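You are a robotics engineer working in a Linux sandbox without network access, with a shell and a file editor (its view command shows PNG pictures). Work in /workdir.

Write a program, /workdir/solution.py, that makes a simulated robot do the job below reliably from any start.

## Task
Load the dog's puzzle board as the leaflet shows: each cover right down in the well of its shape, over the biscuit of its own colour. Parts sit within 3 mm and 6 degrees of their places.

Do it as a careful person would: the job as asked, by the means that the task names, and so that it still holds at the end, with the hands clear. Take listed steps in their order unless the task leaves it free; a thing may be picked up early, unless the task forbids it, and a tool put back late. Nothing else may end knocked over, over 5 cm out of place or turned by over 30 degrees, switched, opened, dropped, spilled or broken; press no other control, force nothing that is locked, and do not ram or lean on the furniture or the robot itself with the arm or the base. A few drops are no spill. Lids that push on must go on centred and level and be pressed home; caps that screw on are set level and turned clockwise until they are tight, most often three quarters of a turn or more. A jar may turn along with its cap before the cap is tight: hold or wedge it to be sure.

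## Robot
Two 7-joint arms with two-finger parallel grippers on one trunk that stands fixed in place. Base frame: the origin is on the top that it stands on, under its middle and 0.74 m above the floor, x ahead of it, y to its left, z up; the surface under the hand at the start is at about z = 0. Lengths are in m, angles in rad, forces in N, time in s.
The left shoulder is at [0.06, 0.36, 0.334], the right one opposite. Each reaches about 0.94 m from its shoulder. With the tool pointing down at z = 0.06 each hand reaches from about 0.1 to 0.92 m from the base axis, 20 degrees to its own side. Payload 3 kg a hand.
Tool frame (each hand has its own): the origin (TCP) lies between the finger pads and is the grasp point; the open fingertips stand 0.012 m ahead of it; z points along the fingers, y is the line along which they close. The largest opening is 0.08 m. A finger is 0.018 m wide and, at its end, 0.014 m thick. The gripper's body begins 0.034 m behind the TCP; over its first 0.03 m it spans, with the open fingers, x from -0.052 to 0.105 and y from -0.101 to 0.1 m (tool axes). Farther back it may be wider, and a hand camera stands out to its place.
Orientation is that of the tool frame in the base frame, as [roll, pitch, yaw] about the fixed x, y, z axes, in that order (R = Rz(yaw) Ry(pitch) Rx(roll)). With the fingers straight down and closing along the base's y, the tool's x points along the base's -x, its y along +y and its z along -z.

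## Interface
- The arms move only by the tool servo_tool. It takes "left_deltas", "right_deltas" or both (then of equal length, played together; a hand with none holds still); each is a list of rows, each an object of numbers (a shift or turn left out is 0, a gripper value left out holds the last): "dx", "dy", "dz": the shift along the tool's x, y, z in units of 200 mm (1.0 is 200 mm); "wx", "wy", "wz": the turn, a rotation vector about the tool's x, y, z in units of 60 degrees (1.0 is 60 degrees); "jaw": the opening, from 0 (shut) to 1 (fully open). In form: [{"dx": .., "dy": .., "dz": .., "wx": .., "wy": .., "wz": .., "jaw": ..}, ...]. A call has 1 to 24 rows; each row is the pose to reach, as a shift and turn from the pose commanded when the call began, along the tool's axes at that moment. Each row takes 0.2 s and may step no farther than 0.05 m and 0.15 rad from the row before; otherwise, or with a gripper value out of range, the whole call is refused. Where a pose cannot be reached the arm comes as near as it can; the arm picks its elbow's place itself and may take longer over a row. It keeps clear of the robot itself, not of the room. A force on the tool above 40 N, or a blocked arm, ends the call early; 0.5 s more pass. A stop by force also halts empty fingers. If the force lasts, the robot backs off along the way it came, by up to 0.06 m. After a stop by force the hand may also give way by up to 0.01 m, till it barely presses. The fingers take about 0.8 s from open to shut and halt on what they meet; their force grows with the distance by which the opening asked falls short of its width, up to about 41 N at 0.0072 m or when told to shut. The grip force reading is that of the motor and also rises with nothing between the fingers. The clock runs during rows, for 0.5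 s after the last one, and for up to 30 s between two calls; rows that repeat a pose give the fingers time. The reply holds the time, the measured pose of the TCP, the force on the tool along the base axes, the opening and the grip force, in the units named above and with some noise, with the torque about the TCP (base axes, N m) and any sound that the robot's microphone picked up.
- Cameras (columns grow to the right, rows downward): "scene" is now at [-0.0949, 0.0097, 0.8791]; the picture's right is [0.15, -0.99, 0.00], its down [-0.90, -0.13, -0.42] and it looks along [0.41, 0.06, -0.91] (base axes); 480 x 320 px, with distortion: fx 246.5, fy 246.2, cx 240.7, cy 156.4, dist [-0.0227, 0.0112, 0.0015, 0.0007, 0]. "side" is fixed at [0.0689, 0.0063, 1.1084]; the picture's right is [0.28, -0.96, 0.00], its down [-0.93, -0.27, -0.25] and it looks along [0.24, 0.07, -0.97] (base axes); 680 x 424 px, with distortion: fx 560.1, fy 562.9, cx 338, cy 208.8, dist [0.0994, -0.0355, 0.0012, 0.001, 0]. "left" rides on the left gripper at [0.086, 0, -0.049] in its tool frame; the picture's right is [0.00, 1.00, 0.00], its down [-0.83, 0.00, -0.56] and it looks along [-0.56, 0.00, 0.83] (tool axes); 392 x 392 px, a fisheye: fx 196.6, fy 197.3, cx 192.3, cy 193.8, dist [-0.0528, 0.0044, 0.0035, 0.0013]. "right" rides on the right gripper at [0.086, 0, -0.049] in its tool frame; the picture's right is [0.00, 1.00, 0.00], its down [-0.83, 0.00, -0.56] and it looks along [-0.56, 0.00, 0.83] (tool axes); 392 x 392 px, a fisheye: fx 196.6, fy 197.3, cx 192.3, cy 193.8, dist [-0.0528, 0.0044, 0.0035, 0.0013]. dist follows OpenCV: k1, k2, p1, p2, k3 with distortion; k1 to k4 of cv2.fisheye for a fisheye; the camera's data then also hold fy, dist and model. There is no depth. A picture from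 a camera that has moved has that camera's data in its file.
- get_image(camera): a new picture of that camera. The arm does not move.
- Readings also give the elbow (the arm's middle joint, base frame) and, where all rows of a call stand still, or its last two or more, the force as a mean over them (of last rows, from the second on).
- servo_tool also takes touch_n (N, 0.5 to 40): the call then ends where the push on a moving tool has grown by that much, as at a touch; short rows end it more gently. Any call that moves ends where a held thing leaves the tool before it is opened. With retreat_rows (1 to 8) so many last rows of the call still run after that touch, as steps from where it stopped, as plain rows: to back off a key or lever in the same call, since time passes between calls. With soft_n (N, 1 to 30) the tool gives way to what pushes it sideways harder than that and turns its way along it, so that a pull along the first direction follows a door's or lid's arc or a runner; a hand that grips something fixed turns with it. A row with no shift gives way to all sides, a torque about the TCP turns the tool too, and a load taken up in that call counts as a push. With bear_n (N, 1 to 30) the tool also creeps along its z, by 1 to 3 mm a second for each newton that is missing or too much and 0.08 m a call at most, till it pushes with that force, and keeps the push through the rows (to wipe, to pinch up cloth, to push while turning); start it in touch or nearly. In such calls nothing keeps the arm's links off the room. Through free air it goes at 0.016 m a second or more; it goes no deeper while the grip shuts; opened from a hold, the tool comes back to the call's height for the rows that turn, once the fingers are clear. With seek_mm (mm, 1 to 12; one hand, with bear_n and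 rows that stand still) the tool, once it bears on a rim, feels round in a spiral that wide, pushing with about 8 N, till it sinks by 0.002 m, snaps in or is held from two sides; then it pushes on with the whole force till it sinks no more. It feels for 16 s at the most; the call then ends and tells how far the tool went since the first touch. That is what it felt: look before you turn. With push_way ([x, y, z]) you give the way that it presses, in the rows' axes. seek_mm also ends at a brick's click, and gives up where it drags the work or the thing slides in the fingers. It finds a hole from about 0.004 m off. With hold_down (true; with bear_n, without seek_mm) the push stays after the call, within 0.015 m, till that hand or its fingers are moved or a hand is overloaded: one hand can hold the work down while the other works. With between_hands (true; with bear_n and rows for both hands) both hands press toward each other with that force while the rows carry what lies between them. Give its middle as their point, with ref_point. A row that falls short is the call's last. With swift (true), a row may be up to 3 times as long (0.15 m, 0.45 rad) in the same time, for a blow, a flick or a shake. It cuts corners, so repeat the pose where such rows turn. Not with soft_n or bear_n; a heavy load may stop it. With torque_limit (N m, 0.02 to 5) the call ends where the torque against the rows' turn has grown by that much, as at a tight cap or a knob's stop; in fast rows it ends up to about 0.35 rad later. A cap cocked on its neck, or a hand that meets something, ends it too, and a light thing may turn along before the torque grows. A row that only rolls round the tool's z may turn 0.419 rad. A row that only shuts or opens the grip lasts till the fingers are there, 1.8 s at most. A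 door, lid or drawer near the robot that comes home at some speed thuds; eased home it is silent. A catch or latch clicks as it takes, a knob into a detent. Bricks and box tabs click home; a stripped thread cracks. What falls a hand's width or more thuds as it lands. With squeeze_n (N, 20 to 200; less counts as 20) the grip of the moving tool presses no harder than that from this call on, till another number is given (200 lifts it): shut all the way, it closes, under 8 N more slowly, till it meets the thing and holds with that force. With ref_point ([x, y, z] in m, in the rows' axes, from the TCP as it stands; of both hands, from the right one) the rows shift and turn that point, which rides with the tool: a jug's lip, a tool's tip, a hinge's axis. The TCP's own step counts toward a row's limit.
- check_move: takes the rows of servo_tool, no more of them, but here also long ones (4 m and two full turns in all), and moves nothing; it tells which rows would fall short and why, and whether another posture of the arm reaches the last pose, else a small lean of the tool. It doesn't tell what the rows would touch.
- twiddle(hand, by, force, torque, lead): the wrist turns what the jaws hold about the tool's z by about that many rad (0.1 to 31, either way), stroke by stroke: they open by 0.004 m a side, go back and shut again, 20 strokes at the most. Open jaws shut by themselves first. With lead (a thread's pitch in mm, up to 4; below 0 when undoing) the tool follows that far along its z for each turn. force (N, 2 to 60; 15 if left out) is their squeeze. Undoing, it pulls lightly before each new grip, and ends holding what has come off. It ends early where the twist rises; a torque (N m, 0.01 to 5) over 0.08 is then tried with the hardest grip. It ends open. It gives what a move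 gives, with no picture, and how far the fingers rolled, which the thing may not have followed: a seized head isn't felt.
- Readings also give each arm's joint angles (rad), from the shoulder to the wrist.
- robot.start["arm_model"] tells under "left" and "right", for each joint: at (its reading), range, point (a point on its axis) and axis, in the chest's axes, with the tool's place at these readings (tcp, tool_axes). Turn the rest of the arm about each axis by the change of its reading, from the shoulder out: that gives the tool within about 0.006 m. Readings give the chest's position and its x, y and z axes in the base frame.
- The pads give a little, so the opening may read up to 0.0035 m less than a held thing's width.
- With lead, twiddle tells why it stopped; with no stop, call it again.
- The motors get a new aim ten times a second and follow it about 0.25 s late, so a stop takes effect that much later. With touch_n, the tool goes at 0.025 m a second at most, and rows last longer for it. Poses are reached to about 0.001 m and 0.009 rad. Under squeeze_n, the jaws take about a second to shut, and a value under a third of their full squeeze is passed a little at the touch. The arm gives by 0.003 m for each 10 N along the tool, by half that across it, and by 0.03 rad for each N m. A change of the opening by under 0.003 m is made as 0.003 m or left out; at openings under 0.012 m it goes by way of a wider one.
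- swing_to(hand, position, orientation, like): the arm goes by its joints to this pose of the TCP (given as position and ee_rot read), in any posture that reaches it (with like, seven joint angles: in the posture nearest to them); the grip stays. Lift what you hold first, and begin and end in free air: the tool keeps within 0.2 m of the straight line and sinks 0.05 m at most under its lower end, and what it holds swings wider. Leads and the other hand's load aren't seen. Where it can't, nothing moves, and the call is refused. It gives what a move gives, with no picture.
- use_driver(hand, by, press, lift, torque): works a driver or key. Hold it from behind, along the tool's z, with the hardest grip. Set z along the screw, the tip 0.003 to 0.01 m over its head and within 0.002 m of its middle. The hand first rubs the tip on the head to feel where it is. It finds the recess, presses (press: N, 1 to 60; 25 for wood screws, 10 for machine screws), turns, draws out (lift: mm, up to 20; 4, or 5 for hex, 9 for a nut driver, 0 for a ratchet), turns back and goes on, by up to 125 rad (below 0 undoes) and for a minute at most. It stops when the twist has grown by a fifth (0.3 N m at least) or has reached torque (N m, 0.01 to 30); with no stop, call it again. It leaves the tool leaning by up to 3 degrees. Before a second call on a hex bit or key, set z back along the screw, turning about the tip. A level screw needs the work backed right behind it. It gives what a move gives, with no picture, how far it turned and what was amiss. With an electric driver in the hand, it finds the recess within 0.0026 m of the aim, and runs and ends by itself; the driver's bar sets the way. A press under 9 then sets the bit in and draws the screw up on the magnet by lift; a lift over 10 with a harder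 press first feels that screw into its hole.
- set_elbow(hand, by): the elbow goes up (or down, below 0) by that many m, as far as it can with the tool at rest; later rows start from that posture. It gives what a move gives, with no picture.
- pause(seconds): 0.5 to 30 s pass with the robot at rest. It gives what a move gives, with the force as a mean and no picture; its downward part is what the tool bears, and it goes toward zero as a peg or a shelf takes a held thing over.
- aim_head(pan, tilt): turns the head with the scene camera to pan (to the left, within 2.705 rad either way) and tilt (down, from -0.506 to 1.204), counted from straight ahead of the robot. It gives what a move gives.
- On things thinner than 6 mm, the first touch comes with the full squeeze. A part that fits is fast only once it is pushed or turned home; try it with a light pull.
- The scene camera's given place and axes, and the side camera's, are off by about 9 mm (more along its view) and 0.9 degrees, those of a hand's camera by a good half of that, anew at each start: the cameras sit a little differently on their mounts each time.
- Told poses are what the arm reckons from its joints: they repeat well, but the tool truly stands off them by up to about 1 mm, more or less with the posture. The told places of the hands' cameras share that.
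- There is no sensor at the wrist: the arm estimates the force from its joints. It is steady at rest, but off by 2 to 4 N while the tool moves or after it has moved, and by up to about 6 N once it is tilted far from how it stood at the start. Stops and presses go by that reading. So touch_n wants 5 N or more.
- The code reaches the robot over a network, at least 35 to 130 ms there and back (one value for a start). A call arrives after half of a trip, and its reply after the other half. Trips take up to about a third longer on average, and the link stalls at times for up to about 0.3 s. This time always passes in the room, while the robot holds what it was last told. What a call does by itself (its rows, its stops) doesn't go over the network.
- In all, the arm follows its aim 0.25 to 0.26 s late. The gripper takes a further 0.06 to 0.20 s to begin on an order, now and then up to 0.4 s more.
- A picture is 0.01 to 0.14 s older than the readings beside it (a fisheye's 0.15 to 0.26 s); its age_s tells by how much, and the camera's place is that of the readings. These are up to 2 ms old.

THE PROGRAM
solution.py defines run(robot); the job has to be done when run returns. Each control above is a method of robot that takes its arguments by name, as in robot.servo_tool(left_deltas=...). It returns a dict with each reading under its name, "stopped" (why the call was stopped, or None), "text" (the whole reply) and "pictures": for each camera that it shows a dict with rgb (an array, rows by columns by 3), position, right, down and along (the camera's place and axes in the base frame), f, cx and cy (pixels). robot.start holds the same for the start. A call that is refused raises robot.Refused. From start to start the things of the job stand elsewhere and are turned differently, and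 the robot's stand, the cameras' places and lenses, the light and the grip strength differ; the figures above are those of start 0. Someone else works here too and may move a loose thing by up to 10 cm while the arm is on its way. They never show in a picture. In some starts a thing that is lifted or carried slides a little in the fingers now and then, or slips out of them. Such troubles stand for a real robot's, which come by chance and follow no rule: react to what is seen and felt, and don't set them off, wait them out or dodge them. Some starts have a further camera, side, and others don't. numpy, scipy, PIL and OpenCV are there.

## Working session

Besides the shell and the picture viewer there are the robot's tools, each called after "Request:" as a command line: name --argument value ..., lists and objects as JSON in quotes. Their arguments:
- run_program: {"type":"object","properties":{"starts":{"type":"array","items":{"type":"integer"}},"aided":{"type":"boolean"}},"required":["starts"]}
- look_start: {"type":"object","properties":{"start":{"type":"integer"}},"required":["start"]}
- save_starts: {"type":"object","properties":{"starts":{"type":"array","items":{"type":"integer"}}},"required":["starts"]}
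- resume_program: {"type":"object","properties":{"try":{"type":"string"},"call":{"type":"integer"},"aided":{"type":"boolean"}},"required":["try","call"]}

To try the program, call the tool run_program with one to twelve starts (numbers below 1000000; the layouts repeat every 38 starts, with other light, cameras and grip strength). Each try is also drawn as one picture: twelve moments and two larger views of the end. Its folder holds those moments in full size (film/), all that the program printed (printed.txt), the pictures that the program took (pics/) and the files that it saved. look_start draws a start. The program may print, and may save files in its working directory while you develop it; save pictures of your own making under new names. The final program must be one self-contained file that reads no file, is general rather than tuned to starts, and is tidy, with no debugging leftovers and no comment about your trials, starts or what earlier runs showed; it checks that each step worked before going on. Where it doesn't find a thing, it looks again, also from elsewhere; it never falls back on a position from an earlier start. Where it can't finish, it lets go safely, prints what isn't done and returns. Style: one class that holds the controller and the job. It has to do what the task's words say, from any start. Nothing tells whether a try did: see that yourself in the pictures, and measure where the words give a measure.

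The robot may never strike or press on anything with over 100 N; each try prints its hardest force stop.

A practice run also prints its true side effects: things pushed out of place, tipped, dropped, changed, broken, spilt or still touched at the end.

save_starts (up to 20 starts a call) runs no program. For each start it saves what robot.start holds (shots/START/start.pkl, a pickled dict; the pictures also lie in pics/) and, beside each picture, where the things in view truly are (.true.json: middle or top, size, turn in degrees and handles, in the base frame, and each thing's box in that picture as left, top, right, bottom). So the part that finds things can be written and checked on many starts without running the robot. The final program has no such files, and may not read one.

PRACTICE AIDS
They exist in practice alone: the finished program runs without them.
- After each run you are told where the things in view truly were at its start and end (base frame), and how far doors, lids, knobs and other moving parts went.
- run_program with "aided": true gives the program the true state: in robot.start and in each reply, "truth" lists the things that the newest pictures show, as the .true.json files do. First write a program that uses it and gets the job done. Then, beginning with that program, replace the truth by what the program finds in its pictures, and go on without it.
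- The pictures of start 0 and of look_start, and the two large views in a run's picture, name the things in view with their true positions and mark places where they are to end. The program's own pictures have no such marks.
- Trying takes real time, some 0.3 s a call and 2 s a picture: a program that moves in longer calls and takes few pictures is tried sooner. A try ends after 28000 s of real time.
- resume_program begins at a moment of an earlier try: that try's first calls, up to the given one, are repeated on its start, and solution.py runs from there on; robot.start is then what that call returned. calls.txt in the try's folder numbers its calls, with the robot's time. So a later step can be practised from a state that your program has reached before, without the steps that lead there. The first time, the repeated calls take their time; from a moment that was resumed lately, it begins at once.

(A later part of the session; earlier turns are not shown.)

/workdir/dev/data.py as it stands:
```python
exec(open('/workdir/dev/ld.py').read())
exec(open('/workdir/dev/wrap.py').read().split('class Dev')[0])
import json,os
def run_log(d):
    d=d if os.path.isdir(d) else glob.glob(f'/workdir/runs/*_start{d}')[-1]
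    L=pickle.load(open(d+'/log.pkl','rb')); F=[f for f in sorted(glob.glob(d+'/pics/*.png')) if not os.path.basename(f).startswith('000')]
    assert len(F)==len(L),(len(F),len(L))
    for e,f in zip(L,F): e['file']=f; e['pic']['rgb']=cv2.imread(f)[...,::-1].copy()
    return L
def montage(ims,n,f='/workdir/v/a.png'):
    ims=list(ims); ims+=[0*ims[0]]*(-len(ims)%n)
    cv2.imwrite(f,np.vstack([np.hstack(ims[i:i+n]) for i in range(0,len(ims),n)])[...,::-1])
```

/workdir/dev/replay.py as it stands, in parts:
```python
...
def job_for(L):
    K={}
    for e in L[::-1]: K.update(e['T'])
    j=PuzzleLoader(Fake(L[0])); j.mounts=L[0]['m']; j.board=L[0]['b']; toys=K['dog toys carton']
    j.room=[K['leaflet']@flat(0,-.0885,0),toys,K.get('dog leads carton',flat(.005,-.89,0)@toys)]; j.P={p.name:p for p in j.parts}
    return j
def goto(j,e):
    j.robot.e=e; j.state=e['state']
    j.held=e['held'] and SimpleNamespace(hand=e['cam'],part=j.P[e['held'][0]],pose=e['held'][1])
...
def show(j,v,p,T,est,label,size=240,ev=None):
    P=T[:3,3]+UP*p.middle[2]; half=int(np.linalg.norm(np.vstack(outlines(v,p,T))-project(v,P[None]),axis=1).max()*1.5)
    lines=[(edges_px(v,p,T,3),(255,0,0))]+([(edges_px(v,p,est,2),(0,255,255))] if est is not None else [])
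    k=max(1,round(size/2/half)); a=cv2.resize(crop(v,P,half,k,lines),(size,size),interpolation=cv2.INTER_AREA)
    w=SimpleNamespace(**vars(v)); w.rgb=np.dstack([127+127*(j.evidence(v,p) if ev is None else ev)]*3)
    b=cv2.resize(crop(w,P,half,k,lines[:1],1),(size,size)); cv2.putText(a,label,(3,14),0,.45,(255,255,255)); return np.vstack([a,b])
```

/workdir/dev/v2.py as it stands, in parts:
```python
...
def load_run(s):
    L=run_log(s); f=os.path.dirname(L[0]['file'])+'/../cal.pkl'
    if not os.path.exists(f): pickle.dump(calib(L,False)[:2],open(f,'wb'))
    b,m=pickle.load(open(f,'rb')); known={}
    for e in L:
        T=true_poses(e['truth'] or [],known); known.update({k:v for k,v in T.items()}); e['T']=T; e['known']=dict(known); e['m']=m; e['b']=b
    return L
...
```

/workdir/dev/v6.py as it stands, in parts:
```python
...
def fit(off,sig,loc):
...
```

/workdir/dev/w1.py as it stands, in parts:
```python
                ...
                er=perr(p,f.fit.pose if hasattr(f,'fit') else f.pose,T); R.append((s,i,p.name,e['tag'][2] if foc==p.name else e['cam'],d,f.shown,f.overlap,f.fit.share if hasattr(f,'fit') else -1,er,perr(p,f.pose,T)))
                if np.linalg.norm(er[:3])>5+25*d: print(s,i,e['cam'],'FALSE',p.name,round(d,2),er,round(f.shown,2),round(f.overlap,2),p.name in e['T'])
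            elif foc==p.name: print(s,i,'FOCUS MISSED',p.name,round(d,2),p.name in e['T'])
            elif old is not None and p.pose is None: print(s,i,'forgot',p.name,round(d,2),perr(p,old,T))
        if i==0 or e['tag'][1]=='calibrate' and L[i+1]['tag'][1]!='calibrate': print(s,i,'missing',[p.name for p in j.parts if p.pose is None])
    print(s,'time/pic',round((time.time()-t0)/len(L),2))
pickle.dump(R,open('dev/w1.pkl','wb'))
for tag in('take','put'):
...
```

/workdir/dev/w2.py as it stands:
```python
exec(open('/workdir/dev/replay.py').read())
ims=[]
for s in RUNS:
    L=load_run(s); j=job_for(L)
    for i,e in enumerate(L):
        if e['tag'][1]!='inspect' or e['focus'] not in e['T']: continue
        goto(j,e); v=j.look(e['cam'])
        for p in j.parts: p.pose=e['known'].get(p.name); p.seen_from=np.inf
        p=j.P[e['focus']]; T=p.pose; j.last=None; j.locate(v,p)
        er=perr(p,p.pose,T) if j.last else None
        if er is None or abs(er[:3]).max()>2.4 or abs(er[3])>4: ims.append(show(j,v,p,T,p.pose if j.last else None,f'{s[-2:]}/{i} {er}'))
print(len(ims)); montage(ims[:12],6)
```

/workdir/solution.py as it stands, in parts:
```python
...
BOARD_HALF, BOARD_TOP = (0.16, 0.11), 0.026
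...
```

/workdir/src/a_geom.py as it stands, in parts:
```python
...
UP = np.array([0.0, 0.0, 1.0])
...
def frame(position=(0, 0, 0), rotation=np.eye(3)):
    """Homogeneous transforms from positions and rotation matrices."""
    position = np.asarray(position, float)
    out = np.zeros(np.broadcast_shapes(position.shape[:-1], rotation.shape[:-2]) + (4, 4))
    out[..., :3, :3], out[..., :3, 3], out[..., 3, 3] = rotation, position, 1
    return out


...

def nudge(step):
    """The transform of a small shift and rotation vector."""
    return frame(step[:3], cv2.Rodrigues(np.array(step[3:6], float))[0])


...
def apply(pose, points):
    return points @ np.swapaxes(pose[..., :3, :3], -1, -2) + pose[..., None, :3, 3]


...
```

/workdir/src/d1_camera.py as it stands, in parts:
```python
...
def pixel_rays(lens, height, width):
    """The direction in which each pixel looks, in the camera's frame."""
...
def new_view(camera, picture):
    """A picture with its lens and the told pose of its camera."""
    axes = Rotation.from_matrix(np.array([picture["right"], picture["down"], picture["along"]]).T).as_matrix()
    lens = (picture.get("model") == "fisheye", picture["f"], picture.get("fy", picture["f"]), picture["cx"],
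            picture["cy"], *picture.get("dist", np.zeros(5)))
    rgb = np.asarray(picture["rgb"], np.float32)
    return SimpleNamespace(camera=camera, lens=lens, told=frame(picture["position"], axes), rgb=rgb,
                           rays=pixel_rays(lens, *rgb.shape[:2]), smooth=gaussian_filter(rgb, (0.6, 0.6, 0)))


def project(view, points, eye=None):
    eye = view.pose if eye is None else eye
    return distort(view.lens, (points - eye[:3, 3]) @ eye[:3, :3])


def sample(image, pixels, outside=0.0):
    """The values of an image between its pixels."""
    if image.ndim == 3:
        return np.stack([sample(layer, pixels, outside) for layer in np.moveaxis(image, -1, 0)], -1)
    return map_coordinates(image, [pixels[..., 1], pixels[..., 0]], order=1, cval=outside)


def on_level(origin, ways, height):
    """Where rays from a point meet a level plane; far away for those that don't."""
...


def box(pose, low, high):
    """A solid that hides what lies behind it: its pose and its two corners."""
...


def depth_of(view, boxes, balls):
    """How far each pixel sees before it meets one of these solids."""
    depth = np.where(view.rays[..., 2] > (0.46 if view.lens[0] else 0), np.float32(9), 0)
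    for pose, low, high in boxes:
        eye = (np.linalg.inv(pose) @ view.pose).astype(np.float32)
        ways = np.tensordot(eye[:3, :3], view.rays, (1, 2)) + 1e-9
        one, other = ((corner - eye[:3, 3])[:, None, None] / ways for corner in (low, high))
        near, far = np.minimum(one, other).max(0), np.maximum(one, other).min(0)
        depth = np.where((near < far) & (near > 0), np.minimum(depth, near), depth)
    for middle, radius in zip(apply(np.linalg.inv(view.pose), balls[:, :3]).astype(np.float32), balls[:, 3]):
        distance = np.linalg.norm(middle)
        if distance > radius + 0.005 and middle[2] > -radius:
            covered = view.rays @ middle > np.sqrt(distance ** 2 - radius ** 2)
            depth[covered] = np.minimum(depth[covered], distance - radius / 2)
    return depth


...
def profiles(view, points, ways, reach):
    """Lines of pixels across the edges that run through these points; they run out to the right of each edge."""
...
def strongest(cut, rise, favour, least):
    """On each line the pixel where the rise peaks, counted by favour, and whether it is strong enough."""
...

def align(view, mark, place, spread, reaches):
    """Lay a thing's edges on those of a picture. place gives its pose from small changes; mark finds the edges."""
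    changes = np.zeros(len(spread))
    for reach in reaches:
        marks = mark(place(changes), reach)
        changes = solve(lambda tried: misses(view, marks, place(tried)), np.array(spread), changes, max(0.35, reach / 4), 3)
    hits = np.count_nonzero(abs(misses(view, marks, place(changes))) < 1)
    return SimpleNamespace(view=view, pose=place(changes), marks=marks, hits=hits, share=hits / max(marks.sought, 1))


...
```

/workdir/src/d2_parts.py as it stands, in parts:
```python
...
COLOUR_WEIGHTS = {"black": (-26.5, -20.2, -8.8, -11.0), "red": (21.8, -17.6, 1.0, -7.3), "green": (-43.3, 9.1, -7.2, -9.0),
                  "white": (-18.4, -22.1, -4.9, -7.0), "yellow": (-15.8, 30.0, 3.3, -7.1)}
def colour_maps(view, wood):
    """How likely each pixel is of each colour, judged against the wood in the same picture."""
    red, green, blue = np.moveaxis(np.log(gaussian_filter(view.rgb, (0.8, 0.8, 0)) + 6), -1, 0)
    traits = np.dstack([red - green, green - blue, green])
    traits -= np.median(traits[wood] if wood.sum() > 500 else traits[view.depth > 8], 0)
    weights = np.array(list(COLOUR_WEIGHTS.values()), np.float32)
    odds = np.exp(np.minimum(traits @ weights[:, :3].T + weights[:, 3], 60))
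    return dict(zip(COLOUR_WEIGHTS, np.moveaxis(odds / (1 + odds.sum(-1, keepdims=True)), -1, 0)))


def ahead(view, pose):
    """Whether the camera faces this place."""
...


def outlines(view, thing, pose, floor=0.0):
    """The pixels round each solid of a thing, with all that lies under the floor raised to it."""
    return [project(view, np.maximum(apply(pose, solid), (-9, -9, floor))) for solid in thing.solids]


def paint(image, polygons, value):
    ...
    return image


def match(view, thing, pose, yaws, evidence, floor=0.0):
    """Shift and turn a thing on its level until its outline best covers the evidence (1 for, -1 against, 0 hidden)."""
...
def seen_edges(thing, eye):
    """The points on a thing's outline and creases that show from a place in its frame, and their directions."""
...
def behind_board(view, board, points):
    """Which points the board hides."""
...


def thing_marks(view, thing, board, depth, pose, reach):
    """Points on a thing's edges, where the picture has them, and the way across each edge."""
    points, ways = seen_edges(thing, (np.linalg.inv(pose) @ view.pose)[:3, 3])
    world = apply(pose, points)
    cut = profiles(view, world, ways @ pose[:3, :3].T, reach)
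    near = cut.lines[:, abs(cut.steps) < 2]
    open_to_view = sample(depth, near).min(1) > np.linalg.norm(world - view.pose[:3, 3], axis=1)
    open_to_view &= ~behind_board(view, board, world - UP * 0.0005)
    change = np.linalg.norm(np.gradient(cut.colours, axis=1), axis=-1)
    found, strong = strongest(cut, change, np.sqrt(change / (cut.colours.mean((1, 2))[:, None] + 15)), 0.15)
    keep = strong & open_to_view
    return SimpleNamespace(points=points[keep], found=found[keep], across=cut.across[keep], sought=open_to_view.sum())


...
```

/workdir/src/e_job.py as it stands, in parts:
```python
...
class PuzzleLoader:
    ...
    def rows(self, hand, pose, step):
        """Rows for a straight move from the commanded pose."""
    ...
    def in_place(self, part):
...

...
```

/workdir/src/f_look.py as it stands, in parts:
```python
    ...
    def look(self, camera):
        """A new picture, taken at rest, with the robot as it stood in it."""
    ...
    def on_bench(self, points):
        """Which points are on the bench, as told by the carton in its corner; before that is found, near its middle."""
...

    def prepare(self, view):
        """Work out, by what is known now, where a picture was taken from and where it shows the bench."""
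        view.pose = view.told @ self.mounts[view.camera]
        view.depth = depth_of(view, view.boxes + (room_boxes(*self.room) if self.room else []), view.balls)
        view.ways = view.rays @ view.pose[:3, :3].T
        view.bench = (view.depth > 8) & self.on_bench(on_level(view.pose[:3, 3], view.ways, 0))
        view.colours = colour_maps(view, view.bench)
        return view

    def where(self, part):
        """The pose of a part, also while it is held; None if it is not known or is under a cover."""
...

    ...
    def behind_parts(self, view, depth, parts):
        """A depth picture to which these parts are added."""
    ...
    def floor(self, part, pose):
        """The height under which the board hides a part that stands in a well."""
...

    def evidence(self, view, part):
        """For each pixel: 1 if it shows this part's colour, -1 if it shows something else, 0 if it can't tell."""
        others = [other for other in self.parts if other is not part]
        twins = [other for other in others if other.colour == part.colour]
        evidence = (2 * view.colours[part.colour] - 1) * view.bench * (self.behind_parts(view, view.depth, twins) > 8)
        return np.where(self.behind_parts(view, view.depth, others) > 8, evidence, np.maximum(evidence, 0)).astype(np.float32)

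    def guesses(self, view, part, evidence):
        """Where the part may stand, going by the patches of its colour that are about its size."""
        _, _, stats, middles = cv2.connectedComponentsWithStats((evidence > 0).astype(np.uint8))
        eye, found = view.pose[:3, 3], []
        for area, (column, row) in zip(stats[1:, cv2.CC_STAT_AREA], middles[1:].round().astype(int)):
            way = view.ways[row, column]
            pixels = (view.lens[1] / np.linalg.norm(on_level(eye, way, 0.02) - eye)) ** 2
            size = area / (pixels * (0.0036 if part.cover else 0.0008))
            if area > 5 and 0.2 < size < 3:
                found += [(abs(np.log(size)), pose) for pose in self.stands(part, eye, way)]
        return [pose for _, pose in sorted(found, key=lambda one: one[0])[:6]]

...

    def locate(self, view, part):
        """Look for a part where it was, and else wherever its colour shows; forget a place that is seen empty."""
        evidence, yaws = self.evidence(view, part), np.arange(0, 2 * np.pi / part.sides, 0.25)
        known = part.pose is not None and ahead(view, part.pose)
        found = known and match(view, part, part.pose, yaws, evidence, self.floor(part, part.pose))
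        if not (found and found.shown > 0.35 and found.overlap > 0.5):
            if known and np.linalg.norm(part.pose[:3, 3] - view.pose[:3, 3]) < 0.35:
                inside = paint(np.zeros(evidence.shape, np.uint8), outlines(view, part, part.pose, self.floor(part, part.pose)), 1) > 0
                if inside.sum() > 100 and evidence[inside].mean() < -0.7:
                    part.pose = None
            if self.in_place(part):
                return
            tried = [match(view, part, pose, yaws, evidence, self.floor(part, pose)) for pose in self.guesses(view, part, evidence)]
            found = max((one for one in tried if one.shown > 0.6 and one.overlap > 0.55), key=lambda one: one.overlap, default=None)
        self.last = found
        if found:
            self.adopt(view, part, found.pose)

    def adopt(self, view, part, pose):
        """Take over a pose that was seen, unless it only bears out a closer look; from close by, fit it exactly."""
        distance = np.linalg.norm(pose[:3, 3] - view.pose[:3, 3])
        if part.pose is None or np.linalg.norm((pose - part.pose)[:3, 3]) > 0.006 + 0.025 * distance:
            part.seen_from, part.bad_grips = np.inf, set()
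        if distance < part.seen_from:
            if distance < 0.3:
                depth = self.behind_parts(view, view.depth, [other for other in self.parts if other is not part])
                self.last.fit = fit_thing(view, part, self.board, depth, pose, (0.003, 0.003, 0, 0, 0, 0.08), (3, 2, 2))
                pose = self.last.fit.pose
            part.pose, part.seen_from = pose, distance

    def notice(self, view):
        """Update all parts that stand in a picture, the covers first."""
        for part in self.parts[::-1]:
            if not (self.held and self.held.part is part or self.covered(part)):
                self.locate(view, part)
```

View /workdir/v/a.png

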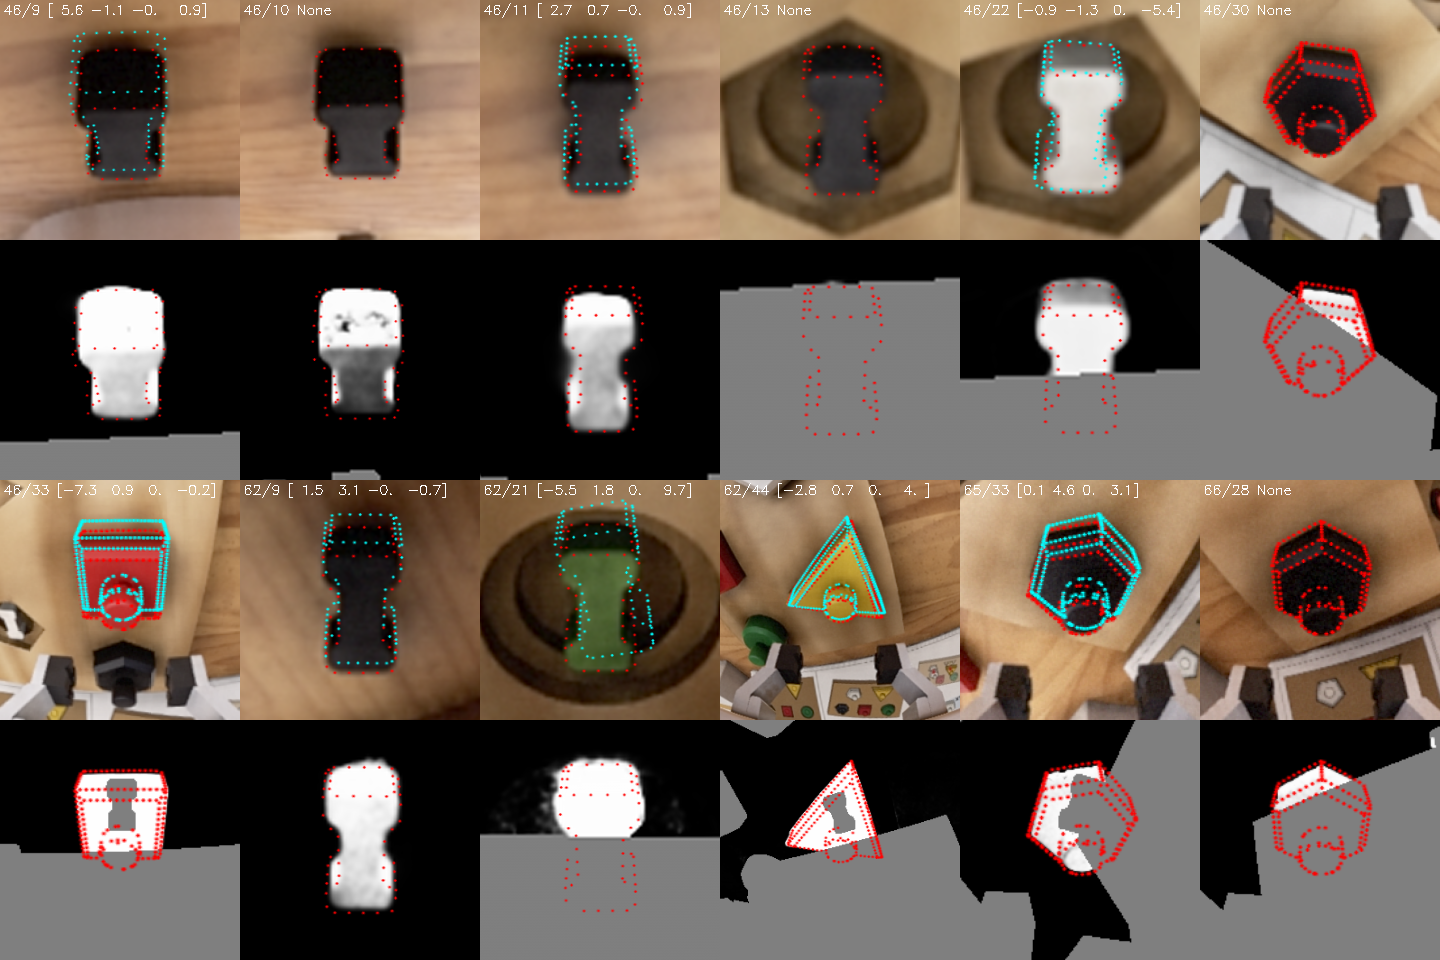

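```bash
cd /workdir; cat dev/v6.py | head -50
```

```text
exec(open('/workdir/dev/data.py').read())
from scipy.optimize import minimize
np.set_printoptions(precision=2,suppress=True,linewidth=170)
D=pickle.load(open('dev/labels.pkl','rb')); rng=np.random.default_rng(0)
def feats(rgb,ok,off,sig,loc):
    g=np.log(gaussian_filter(rgb.astype(np.float32),(sig,sig,0))+off); f=np.dstack([g[...,0]-g[...,1],g[...,1]-g[...,2],g[...,1]])
    w=np.median(f[ok],0); f=f-w
    if not loc: return f
    wood=ok&(abs(f[...,0]+.18*f[...,2])<.2)&(abs(f[...,1]+.25*f[...,2])<.25)&(f[...,2]>-1)
    m=gaussian_filter((f*wood[...,None])[::4,::4],(loc/4,loc/4,0))/(gaussian_filter(wood[::4,::4]*1.,loc/4)+.02)[...,None]
    return np.dstack([f,cv2.resize(m,f.shape[1::-1])])
def fit(off,sig,loc):
    X=[];Y=[]
    for s,i,c,rgb,ok,lab in D:
        f=feats(rgb,ok,off,sig,loc)
        for k in range(1,12):
            q=f[lab==k]
            if len(q): q=q[rng.integers(len(q),size=min(len(q)*3,600 if k==11 else 60 if k<6 else 30))]; X.append(q); Y+=[k]*len(q)
    X=np.vstack(X); X=np.c_[X,np.ones(len(X))]; K=np.array(Y); Y=np.where(K==11,5,(K-1)%5)
    def loss(w):
        Z=np.c_[X@w.reshape(-1,5),np.zeros(len(X))]; Z-=Z.max(1,keepdims=True); p=np.exp(Z); p/=p.sum(1,keepdims=True); py=p[np.arange(len(Y)),Y]
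        G=p.copy(); G[np.arange(len(Y)),Y]-=1; G*=(py/(py+.01))[:,None]
        return -np.log(py+.01).sum()+.5*(w**2).sum(),(X.T@G[:,:5]).ravel()+w
    w=minimize(loss,np.zeros(X.shape[1]*5),jac=True,method='L-BFGS-B').x.reshape(-1,5); pr=np.c_[X@w,np.zeros(len(X))].argmax(1)
    print(off,sig,loc,'recall',np.array([(pr[K==k]==Y[K==k]).mean() for k in range(1,12)]),'wood->',np.array([(pr[K==11]==c).mean()*100 for c in range(5)]),round(loss(w.ravel())[0]/len(X),4)); return w
for cfg in((6,.8,0),(15,.8,0),(15,.6,0),(15,.8,25)): w=fit(*cfg); print(w.T)
```

```bash
cd /workdir; cat > dev/v6b.py <<'E'
exec(open('/workdir/dev/v6.py').read().split('for cfg')[0])
W0=np.array(list(COLOUR_WEIGHTS.values()),np.float32)
def feats(rgb,ok,off,sig,loc):
    g=np.log(gaussian_filter(rgb.astype(np.float32),(sig,sig,0))+off); f=np.dstack([g[...,0]-g[...,1],g[...,1]-g[...,2],g[...,1]])
    f=f-np.median(f[ok],0)
    if not loc: return f
    wood=(ok&((f@W0[:,:3].T+W0[:,3]).max(-1)<-1)).astype(np.float32)
    m=cv2.blur(cv2.blur(np.dstack([f*wood[...,None],wood]),(loc,loc)),(loc,loc))
    return f-m[...,:3]/(m[...,3:]+.02)
for cfg in((6,.8,0),(6,.8,21),(6,.8,41),(12,.8,31),(12,.6,31)): w=fit(*cfg); print(w.T.round(1).tolist())
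E
OMP_NUM_THREADS=1 python dev/v6b.py
```

```text
6 0.8 0 recall [0.84 0.9  0.93 0.8  0.82 0.88 0.97 0.97 0.96 0.98 0.99] wood-> [0.23 0.1  0.03 0.11 0.12] 0.1201
[[-26.5, -20.3, -8.8, -11.0], [21.8, -17.6, 1.0, -7.3], [-43.3, 9.1, -7.2, -9.0], [-18.4, -22.1, -4.9, -7.0], [-15.8, 30.0, 3.3, -7.1]]
6 0.8 21 recall [0.82 0.9  0.94 0.81 0.84 0.91 0.97 0.97 0.94 0.99 0.99] wood-> [0.17 0.11 0.02 0.13 0.12] 0.1113
[[-29.4, -22.2, -9.4, -9.2], [22.9, -14.2, 0.7, -6.9], [-46.4, 7.4, -8.3, -8.0], [-23.4, -21.5, -5.0, -5.6], [-7.6, 33.2, 5.8, -6.2]]
6 0.8 41 recall [0.82 0.9  0.93 0.82 0.84 0.9  0.97 0.97 0.94 0.98 0.99] wood-> [0.18 0.11 0.02 0.13 0.15] 0.1116
[[-28.3, -22.2, -9.2, -9.8], [21.9, -18.2, 0.5, -7.0], [-43.9, 7.6, -8.0, -8.3], [-20.1, -22.5, -4.9, -5.8], [-9.2, 32.5, 4.8, -6.4]]
12 0.8 31 recall [0.81 0.9  0.93 0.81 0.83 0.91 0.97 0.97 0.94 0.98 0.99] wood-> [0.24 0.1  0.02 0.11 0.1 ] 0.1173
[[-29.9, -20.8, -8.0, -9.3], [23.0, -19.1, -0.1, -7.1], [-46.8, 9.3, -8.0, -8.1], [-21.2, -21.7, -3.5, -5.6], [-9.0, 38.4, 2.6, -6.2]]
12 0.6 31 recall [0.81 0.9  0.93 0.81 0.82 0.91 0.97 0.97 0.93 0.99 0.99] wood-> [0.23 0.1  0.02 0.11 0.11] 0.1193
[[-30.9, -20.0, -8.0, -9.4], [21.8, -15.1, 0.1, -7.1], [-47.7, 9.4, -8.0, -8.3], [-22.7, -20.5, -3.6, -5.6], [-11.0, 36.0, 2.8, -6.1]]
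```

```bash
cd /workdir; cat > dev/v6c.py <<'E'
exec(open('/workdir/dev/v6.py').read().split('for cfg')[0])
S={k:[] for k in(1,4,6,9)}
for s,i,c,rgb,ok,lab in D:
    f=feats(rgb,ok,6,.8,0)
    for k in S:
        q=f[lab==k]
        if len(q)>(60 if k<6 else 250): S[k].append(np.r_[np.percentile(q[:,2],(25,50,75)),np.median(q[:,:2],0)])
for k,n in zip(S,('black b','white b','black c','white c')):
    A=np.array(S[k]); print(n,len(A)); print(np.percentile(A,(0,2,10,50,90,98,100),axis=0).T)
E
OMP_NUM_THREADS=1 python dev/v6c.py
```

```text
black b 72
[[-2.81 -2.76 -2.64 -2.26 -1.26 -0.98 -0.9 ]
 [-2.55 -2.52 -2.4  -1.59 -1.07 -0.85 -0.78]
 [-2.35 -2.28 -1.78 -1.3  -0.92 -0.57 -0.52]
 [-0.33 -0.28 -0.26 -0.2  -0.01  0.11  0.12]
 [-0.54 -0.48 -0.45 -0.4  -0.22 -0.13 -0.11]]
white b 153
[[-1.91 -1.55 -1.22 -0.25  0.47  0.74  0.86]
 [-1.05 -0.87 -0.19  0.35  0.65  0.88  1.02]
 [-0.71 -0.12  0.25  0.52  0.84  1.    1.08]
 [-0.37 -0.36 -0.31 -0.23 -0.14 -0.07  0.02]
 [-0.5  -0.47 -0.42 -0.33 -0.26 -0.14 -0.04]]
black c 105
[[-2.85 -2.82 -2.7  -2.45 -2.08 -1.83 -1.67]
 [-2.59 -2.53 -2.45 -2.19 -1.76 -1.48 -1.34]
 [-2.4  -2.33 -2.17 -1.8  -1.08 -0.79 -0.33]
 [-0.36 -0.33 -0.26 -0.15 -0.01  0.12  0.24]
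 [-0.59 -0.55 -0.5  -0.4  -0.29 -0.07 -0.05]]
white c 75
[[-0.57 -0.52 -0.29  0.12  0.4   0.57  0.61]
 [-0.19 -0.15  0.04  0.36  0.6   0.82  0.92]
 [-0.08  0.05  0.19  0.52  0.77  1.    1.16]
 [-0.39 -0.38 -0.35 -0.27 -0.16 -0.12 -0.1 ]
 [-0.55 -0.54 -0.49 -0.41 -0.32 -0.3  -0.29]]
```

```bash
cd /workdir; python - <<'E'
p='src/a_geom.py'; s=open(p).read()
s=s.replace('''def nudge(step):
    """The transform of a small shift and rotation vector."""
    return frame(step[:3], cv2.Rodrigues(np.array(step[3:6], float))[0])
''','''def nudge(steps):
    """The transforms of small shifts and rotation vectors."""
    return frame(steps[..., :3], Rotation.from_rotvec(steps[..., 3:]).as_matrix())
''')
open(p,'w').write(s)

p='src/d1_camera.py'; s=open(p).read()
s=s.replace('''def align(view, mark, place, spread, reaches):
    """Lay a thing's edges on those of a picture. place gives its pose from small changes; mark finds the edges."""
    changes = np.zeros(len(spread))
''','''def align(view, mark, place, spread, reaches, changes=np.zeros(6)):
    """Lay a thing's edges on those of a picture. place gives its pose from small changes; mark finds the edges."""
''')
open(p,'w').write(s)

p='src/d2_parts.py'; s=open(p).read()
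s=s.replace('''    return dict(zip(COLOUR_WEIGHTS, np.moveaxis(odds / (1 + odds.sum(-1, keepdims=True)), -1, 0)))
''','''    maps = dict(zip(COLOUR_WEIGHTS, np.moveaxis(odds / (1 + odds.sum(-1, keepdims=True)), -1, 0)))
    grey, light = maps["black"] + maps["white"], 0.5 + 0.5 * np.tanh(5 * (traits[..., 2] + 0.4))
    return dict(maps, black=grey * (1 - light), white=grey * light)
''')
a=s.index('def thing_marks')
s=s[:a]+'''def open_edges(view, thing, board, depth, pose):
    """Those of a thing's edge points that nothing hides, and their directions in the room."""
    points, ways = seen_edges(thing, (np.linalg.inv(pose) @ view.pose)[:3, 3])
    world = apply(pose, points)
    free = sample(depth, project(view, world)) > np.linalg.norm(world - view.pose[:3, 3], axis=1)
    free &= ~behind_board(view, board, world - UP * 0.0005)
    return points[free], ways[free] @ pose[:3, :3].T


def thing_marks(view, edges, pose, reach):
    """Points on a thing's edges, where the picture has them, and the way across each edge."""
    points, ways = edges(pose)
    cut = profiles(view, apply(pose, points), ways, reach)
    change = np.linalg.norm(np.gradient(cut.colours, axis=1), axis=-1)
    found, keep = strongest(cut, change, np.sqrt(change / (cut.colours.mean((1, 2))[:, None] + 15)), 0.15)
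    return SimpleNamespace(points=points[keep], found=found[keep], across=cut.across[keep], sought=len(points))


def rummage(view, edges, place, spread):
    """Of many likely changes to a thing's pose, the one that lays its edges on the strongest edges of the picture."""
    chance, best = np.random.default_rng(0), np.zeros((1, 6))
    for scale in (1, 0.5, 0.25):
        pose = place(best[0])
        points, ways = edges(pose)
        points, ways = (rows[::1 + len(rows) // 120] for rows in (points, ways))
        x, y = profiles(view, apply(pose, points), ways, 0).across.T
        tried = np.vstack([best, chance.choice(best, 500) + chance.normal(0, scale * spread, (500, 6))])
        contrast = (sample(view.contrast, project(view, apply(place(tried), points))) * np.c_[x * x, 2 * x * y, y * y]).sum(-1)
        strength = np.sqrt(np.sqrt(np.maximum(contrast, 0))).sum(1)
        best = tried[np.argsort(-strength * (1 - 0.008 * ((tried / spread) ** 2).sum(1)))[:12]]
    return best[0]


def fit_thing(view, thing, board, depth, pose, spread, about=None):
    """Fit a thing's edges from a guess; it may shift and turn by this spread, about its middle or in another frame."""
    about = frame(apply(pose, thing.middle[None])[0]) if about is None else about
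    inside, spread = np.linalg.inv(about) @ pose, np.maximum(spread, 1e-5)
    edges = partial(open_edges, view, thing, board, cv2.erode(depth, np.ones((5, 5))))

    def place(changes):
        return about @ nudge(changes) @ inside

    return align(view, partial(thing_marks, view, edges), place, spread, (2, 1.5), rummage(view, edges, place, spread))
'''
open(p,'w').write(s)

p='src/d1_camera.py'; s=open(p).read()
s=s.replace('''    return SimpleNamespace(camera=camera, lens=lens, told=frame(picture["position"], axes), rgb=rgb,
                           rays=pixel_rays(lens, *rgb.shape[:2]), smooth=gaussian_filter(rgb, (0.6, 0.6, 0)))
''','''    smooth = gaussian_filter(rgb, (0.6, 0.6, 0))
    dy, dx = np.gradient(np.log(smooth + 20), axis=(0, 1))
    return SimpleNamespace(camera=camera, lens=lens, told=frame(picture["position"], axes), rgb=rgb, smooth=smooth,
                           rays=pixel_rays(lens, *rgb.shape[:2]), contrast=np.stack([dx * dx, dx * dy, dy * dy], -1).sum(2))
''')
open(p,'w').write(s)

p='src/f_look.py'; s=open(p).read()
s=s.replace('''        view.bench = (view.depth > 8) & self.on_bench(on_level(view.pose[:3, 3], view.ways, 0))
''','''        ground = on_level(view.pose[:3, 3], view.ways, 0)
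        view.bench = (view.depth > 8) & self.on_bench(ground)
        if self.board is not None:
            board = box(self.board, (*np.negative(BOARD_HALF), 0), (*BOARD_HALF, BOARD_TOP))
            view.bench |= depth_of(view, [board]) < np.minimum(view.depth, 8)
''')
a=s.index('    def evidence'); b=s.index('    def guesses')
s=s[:a]+'''    def evidence(self, view, part):
        """For each pixel: 1 if it shows this part's colour, -1 if it shows something else, 0 if it can't tell."""
        others = [other for other in self.parts if other is not part]
        alike = [other for other in others if other.colour == part.colour or {other.colour, part.colour} == {"black", "white"}]
        free = np.full(view.depth.shape, np.float32(9))
        evidence = (2 * view.colours[part.colour] - 1) * view.bench * (self.behind_parts(view, free, alike) > 8)
        return np.where(self.behind_parts(view, free, others) > 8, evidence, np.maximum(evidence, 0)).astype(np.float32)

'''+s[b:]
a=s.index('    def locate'); b=s.index('    def notice')
s=s[:a]+'''    def locate(self, view, part):
        """Look for a part where it was, and else wherever its colour shows; forget a place that is seen empty."""
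        evidence, guesses, least = self.evidence(view, part), [], 0.7
        self.last=None
        if part.pose is not None and ahead(view, part.pose):
            inside = paint(np.zeros(evidence.shape, np.uint8), outlines(view, part, part.pose, self.floor(part, part.pose)), 1) > 0
            votes = evidence[inside]
            if len(votes) > 80 and votes.mean() < -0.75 and blur(view, part.pose) < 0.005:
                part.pose = None
            elif votes.sum() > 0:
                if blur(view, part.pose) > part.blur:
                    return
                guesses, least = [part.pose], 0.45 if part.blur == np.inf else 0.8
        if not guesses and self.in_place(part) and part.blur < np.inf:
            return
        yaws = np.arange(0, 2 * np.pi / part.sides, 0.25)
        tried = [match(view, part, pose, yaws, evidence, self.floor(part, pose)) for pose in guesses + self.guesses(view, part, evidence)]
        sharpest = 0.006 if part.pose is None else 0.003
        tried = [one for one in tried if one.shown > least and one.overlap > 0.6 and blur(view, one.pose) < sharpest]
        if tried:
            self.last=max(tried, key=lambda one: one.overlap * one.shown)
            self.adopt(view, part, self.last.pose)

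    def adopt(self, view, part, pose):
        """Take over a pose that was seen, unless it only bears out a sharper look; from close by, fit it exactly."""
        if part.pose is None or np.linalg.norm((pose - part.pose)[:3, 3]) > 0.008 + 5 * blur(view, pose):
            part.blur, part.bad_grips = np.inf, set()
        if blur(view, pose) < part.blur:
            part.pose, part.blur = pose, blur(view, pose)
            if part.blur < 0.002:
                depth = self.behind_parts(view, view.depth, [other for other in self.parts if other is not part])
                self.last.fit = fit_thing(view, part, self.board, depth, pose, (0.003, 0.003, 0, 0, 0, 0.08))
                part.pose = self.last.fit.pose

'''+s[b:]
open(p,'w').write(s)
p='src/d2_parts.py'; s=open(p).read()
s=s.replace('''def outlines(view''','''def blur(view, pose):
    """The length of bench that one pixel covers at this place."""
    way = view.pose[:3, 3] - pose[:3, 3]
    return way @ way / (max(way[2], 0.01) * view.lens[1])


def outlines(view''')
open(p,'w').write(s)
p='src/d1_camera.py'; s=open(p).read()
s=s.replace("def depth_of(view, boxes, balls):","def depth_of(view, boxes, balls=np.zeros((0, 4))):")
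open(p,'w').write(s)
E
sed -i 's/seen_from/blur/g' src/*.py dev/w1.py dev/w2.py
python - <<'E'
p='/workdir/dev/w1.py'; s=open(p).read()
s=s.replace("if np.linalg.norm(er[:3])>5+25*d:","if np.linalg.norm(er[:3])>5+4000*blur(v,T):").replace("round(d,2),er,","round(1000*blur(v,f.pose),1),er,").replace("    print(s,'time/pic',round((time.time()-t0)/len(L),2))\n","").replace("if i==0 or e['tag']","if e['tag']")
open(p,'w').write(s)
E
OMP_NUM_THREADS=1 python dev/w1.py | tail -60
```

```text
46 6 missing ['white cover']
46 7 left FALSE yellow cover 2.1 [ 4.9 15.9  0.   2.6] 0.84 0.85 True
46 10 forgot white biscuit 0.23 [-0.3 -0.4  0.   1.3]
46 21 forgot green cover 0.29 [ 57.6 -35.1  -0.    0. ]
62 6 missing ['white cover']
62 21 right FALSE green biscuit 0.7 [-13.3  -1.2  18.    1.5] 0.92 0.87 True
65 6 missing ['white cover', 'yellow cover']
65 35 left FALSE green biscuit 0.7 [-0.7 -1.2 18.  -2.5] 0.95 0.88 True
66 1 left FALSE yellow cover 4.3 [-8.9 39.7  0.  10. ] 0.8 0.76 True
66 6 missing ['black biscuit', 'green biscuit']
66 9 right FALSE black biscuit 0.8 [ 1.1 10.  18.   3.2] 0.93 0.81 True
66 30 left FALSE green biscuit 0.7 [ 0.6 -1.3 18.   0.4] 0.96 0.91 True
72 6 missing ['black biscuit']
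72 11 left FALSE black biscuit 0.8 [ 8.6  5.8 18.  -2.7] 0.86 0.74 True
72 15 right FALSE red cover 2.2 [-10.6  12.2   0.  -33. ] 0.82 0.86 True
72 21 right FALSE green biscuit 0.8 [-10.6  -4.3  18.   -0.3] 0.95 0.86 True
72 30 left FALSE green biscuit 1.0 [-3.1 18.7 18.  -1.2] 0.9 0.82 True
72 33 left FALSE green biscuit 2.1 [-21.4  -2.3  18.    3.1] 0.95 0.83 True
72 36 left FALSE green biscuit 0.7 [-3.1 -0.  18.  -0.5] 0.95 0.91 True
72 37 left FALSE green biscuit 0.7 [-2.9  0.  18.   0.7] 0.95 0.89 True
69 6 missing ['black biscuit', 'yellow cover']
69 17 left FALSE white cover 1.7 [-13.9 -13.7   0.   31.7] 0.9 0.86 True
runs/012_start0 6 missing ['black biscuit', 'white biscuit']
runs/012_start0 15 right FALSE black biscuit 1.4 [ 97.6 599.   -0.  -20.1] 0.71 0.62 True
runs/012_start0 18 right FALSE black biscuit 1.3 [129.1 601.8  -0.  -18.3] 0.86 0.62 True
runs/012_start0 20 forgot black biscuit 0.34 [129.1 601.8  -0.  -18.3]
runs/012_start0 28 left FALSE green biscuit 0.7 [-1.1 -2.1 18.  -0.4] 0.96 0.91 True
runs/012_start0 29 left FALSE green biscuit 0.7 [-0.7 -2.1 18.  -1.2] 0.95 0.92 True
runs/012_start27 6 missing ['white biscuit']
runs/012_start27 11 left FALSE red cover 1.9 [-12.   16.4  -0.    1.9] 0.92 0.78 True
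runs/012_start27 18 left FALSE white biscuit 0.7 [-18.4 -12.2  18.    0.1] 0.82 0.63 True
runs/012_start27 19 forgot white biscuit 0.24 [-18.4 -12.2  18.    0.1]
runs/012_start27 25 left FALSE green biscuit 0.7 [-0.7 -3.9 18.   5.4] 0.92 0.91 True
runs/012_start27 31 left FALSE black biscuit 1.0 [180.3 250.3   8.  -53.4] 0.7 0.71 True
take black biscuit   11 rms [0.9 0.9 0.  0.5] max [1.7 1.8 0.  1.1] match max [2.4 1.9 0.  4.7] min shown/ov/share 0.78 0.89 0.64
take red biscuit     9 rms [0.7 0.7 0.  0.8] max [1.2 1.7 0.  1.6] match max [2.1 1.4 0.  2. ] min shown/ov/share 0.94 0.88 0.83
take green biscuit   14 rms [0.9 0.8 0.  0.9] max [2.  1.8 0.  1.8] match max [4.7 1.9 0.  7.7] min shown/ov/share 0.83 0.89 0.6
take white biscuit   14 rms [0.8 0.8 0.  0.9] max [1.5 1.5 0.  2. ] match max [1.6 1.9 0.  4.1] min shown/ov/share 0.68 0.84 0.64
take yellow biscuit  13 rms [1.  0.9 0.  0.3] max [2.  1.8 0.  0.7] match max [1.3 2.2 0.  4.1] min shown/ov/share 0.76 0.87 0.64
take black cover     8 rms [1.  0.5 0.  0.5] max [1.7 0.8 0.  0.8] match max [ 4.8  3.6  0.  10. ] min shown/ov/share 0.83 0.91 0.71
take red cover       9 rms [0.5 0.3 0.  0.3] max [0.7 0.6 0.  0.5] match max [2.2 2.4 0.  0.6] min shown/ov/share 0.97 0.95 0.87
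take green cover     8 rms [0.5 0.6 0.  0. ] max [0.9 1.  0.  0. ] match max [1.5 2.2 0.  0. ] min shown/ov/share 0.8 0.94 0.69
take white cover     8 rms [0.9 0.4 0.  0.7] max [1.6 0.5 0.  1. ] match max [2.  0.9 0.  3. ] min shown/ov/share 0.93 0.94 0.61
take yellow cover    8 rms [0.7 0.7 0.  0.5] max [1.3 1.4 0.  0.7] match max [5.7 5.4 0.  2.6] min shown/ov/share 0.48 0.87 0.76
put black biscuit   11 rms [2.7 3.6 7.7 1.3] max [ 8.6 10.  18.   3.2] match max [ 8.6 13.4 18.   6.7] min shown/ov/share 0.77 0.63 0.58
put red biscuit     9 rms [0.9 0.8 0.  1.1] max [1.5 2.  0.  2.2] match max [1.9 1.  0.  2.1] min shown/ov/share 0.94 0.83 0.68
put green biscuit   10 rms [5.4 1.5 8.  1.3] max [13.3  4.3 18.   3.1] match max [15.   5.1 18.   3.1] min shown/ov/share 0.92 0.82 0.51
put white biscuit   13 rms [0.6 0.9 0.  0.3] max [0.9 1.7 0.  0.7] match max [1.6 1.7 0.  1.7] min shown/ov/share 0.65 0.69 0.57
put yellow biscuit  12 rms [0.6 0.7 0.  0.6] max [1.1 1.2 0.  1.1] match max [1.8 1.6 0.  4.5] min shown/ov/share 0.91 0.87 0.6
put black cover     8 rms [0.7 0.4 0.  0.6] max [0.9 0.8 0.  1.2] match max [2.6 3.4 0.  5.6] min shown/ov/share 0.88 0.94 0.68
put red cover       9 rms [0.6 0.5 0.  0.2] max [1.1 0.8 0.  0.4] match max [1.3 1.7 0.  2.9] min shown/ov/share 0.8 0.96 0.79
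put green cover     8 rms [0.4 0.9 0.  0. ] max [0.7 1.4 0.  0. ] match max [1.9 1.8 0.  0. ] min shown/ov/share 0.7 0.95 0.73
put white cover     8 rms [0.8 0.5 0.  0.5] max [1.4 0.8 0.  0.8] match max [1.4 1.1 0.  1.7] min shown/ov/share 0.54 0.79 0.55
put yellow cover    8 rms [0.6 0.5 0.  0.4] max [1.1 0.7 0.  0.7] match max [3.1 3.2 0.  1.7] min shown/ov/share 0.81 0.89 0.64
```

```bash
cd /workdir; cat > dev/w3.py <<'E'
exec(open('/workdir/dev/replay.py').read())
ims=[]
for s in RUNS:
    L=load_run(s); j=job_for(L); e=L[0]; goto(j,e); v=j.look('scene'); K={}
    for x in L[7::-1]: K.update(x['T'])
    o=[]
    for p in j.parts[::-1]:
        if p.name not in K: o.append('  --- '); continue
        T=K[p.name]; m=match(v,p,T,np.arange(0,2*np.pi/p.sides,.25),j.evidence(v,p)); o.append(f'{m.shown:.1f}/{m.overlap:.2f}/{np.linalg.norm((m.pose-T)[:3,3])*1000:2.0f}')
        if p.name=='white cover': ims.append(show(j,v,p,T,m.pose,s,180))
    print(*o,round(1000*blur(v,K['white cover']),1))
print([p.name for p in j.parts[::-1]])
for s,i,n,d in(('runs/012_start0',15,'black biscuit',(.0976,.599,0)),('runs/012_start27',31,'black biscuit',(.180,.250,.008)),('46',10,'white biscuit',(0,0,0)),('runs/012_start27',18,'white biscuit',(0,0,0)),('69',17,'white cover',(0,0,0)),('72',15,'red cover',(0,0,0)),('66',1,'yellow cover',(0,0,0)),('66',9,'black biscuit',(0,0,0))):
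    L=load_run(s); j=job_for(L); e=L[i]; goto(j,e); v=j.look(e['cam']); ims.append(show(j,v,j.P[n],frame(d)@e['known'][n],None,f'{s[-2:]}/{i} {n}',180))
montage(ims,8)
E
OMP_NUM_THREADS=1 python dev/w3.py
```

```text
0.6/0.94/ 2 0.7/0.96/ 4 1.0/0.95/ 3 0.9/0.95/ 5 0.8/0.85/ 4 0.5/0.44/ 8 0.8/0.92/ 1 0.8/0.90/ 2 0.8/0.92/ 0 0.1/0.83/10 6.0
1.0/0.91/ 2 0.9/0.96/ 4 1.0/0.96/ 2 0.9/0.95/ 3 0.8/0.89/ 6 0.4/0.34/10 0.8/0.91/ 2 0.1/0.74/ 7 0.7/0.79/ 2 0.0/0.00/54 6.6
1.0/0.88/ 7 1.0/0.94/ 2 0.7/0.91/ 3 0.9/0.96/ 6 0.8/0.86/ 3 0.6/0.00/ 8 0.9/0.89/ 3 0.8/0.90/ 4 0.7/0.84/ 2 0.0/0.00/64 6.2
1.0/0.85/ 0 0.9/0.96/ 2 0.8/0.97/ 4 0.9/0.96/ 3 0.8/0.74/ 3 0.6/0.01/11 0.8/0.92/ 1 0.6/0.63/ 3 0.6/0.81/ 2 0.0/0.00/100 5.6
1.0/0.87/ 3 1.0/0.92/ 2 1.0/0.95/ 3 0.9/0.95/ 3 0.8/0.91/ 5 0.5/0.34/ 3 0.8/0.90/ 3 0.4/0.92/ 2 0.7/0.90/ 3 0.0/0.00/36 5.7
1.0/0.90/ 3 1.0/0.95/ 3 1.0/0.97/ 2 0.9/0.95/ 3 0.9/0.78/ 7 0.2/0.75/16 0.9/0.88/ 2 0.7/0.91/ 1 0.8/0.90/ 2 0.0/0.00/94 5.6
1.0/0.89/ 3 0.9/0.96/ 2 1.0/0.96/ 0 0.9/0.95/ 3 0.9/0.89/ 6 0.6/0.24/ 8 0.3/0.88/ 2 0.8/0.91/ 4 0.8/0.92/ 0 0.0/0.00/26 5.7
1.0/0.92/ 3 0.9/0.96/ 2 0.7/0.96/ 4 0.9/0.97/ 0 0.9/0.83/ 7 0.7/0.00/ 5 0.7/0.94/ 1 0.8/0.92/ 0 0.7/0.85/ 3 0.7/0.67/ 1 5.4
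['yellow cover', 'white cover', 'green cover', 'red cover', 'black cover', 'yellow biscuit', 'white biscuit', 'green biscuit', 'red biscuit', 'black biscuit']
```

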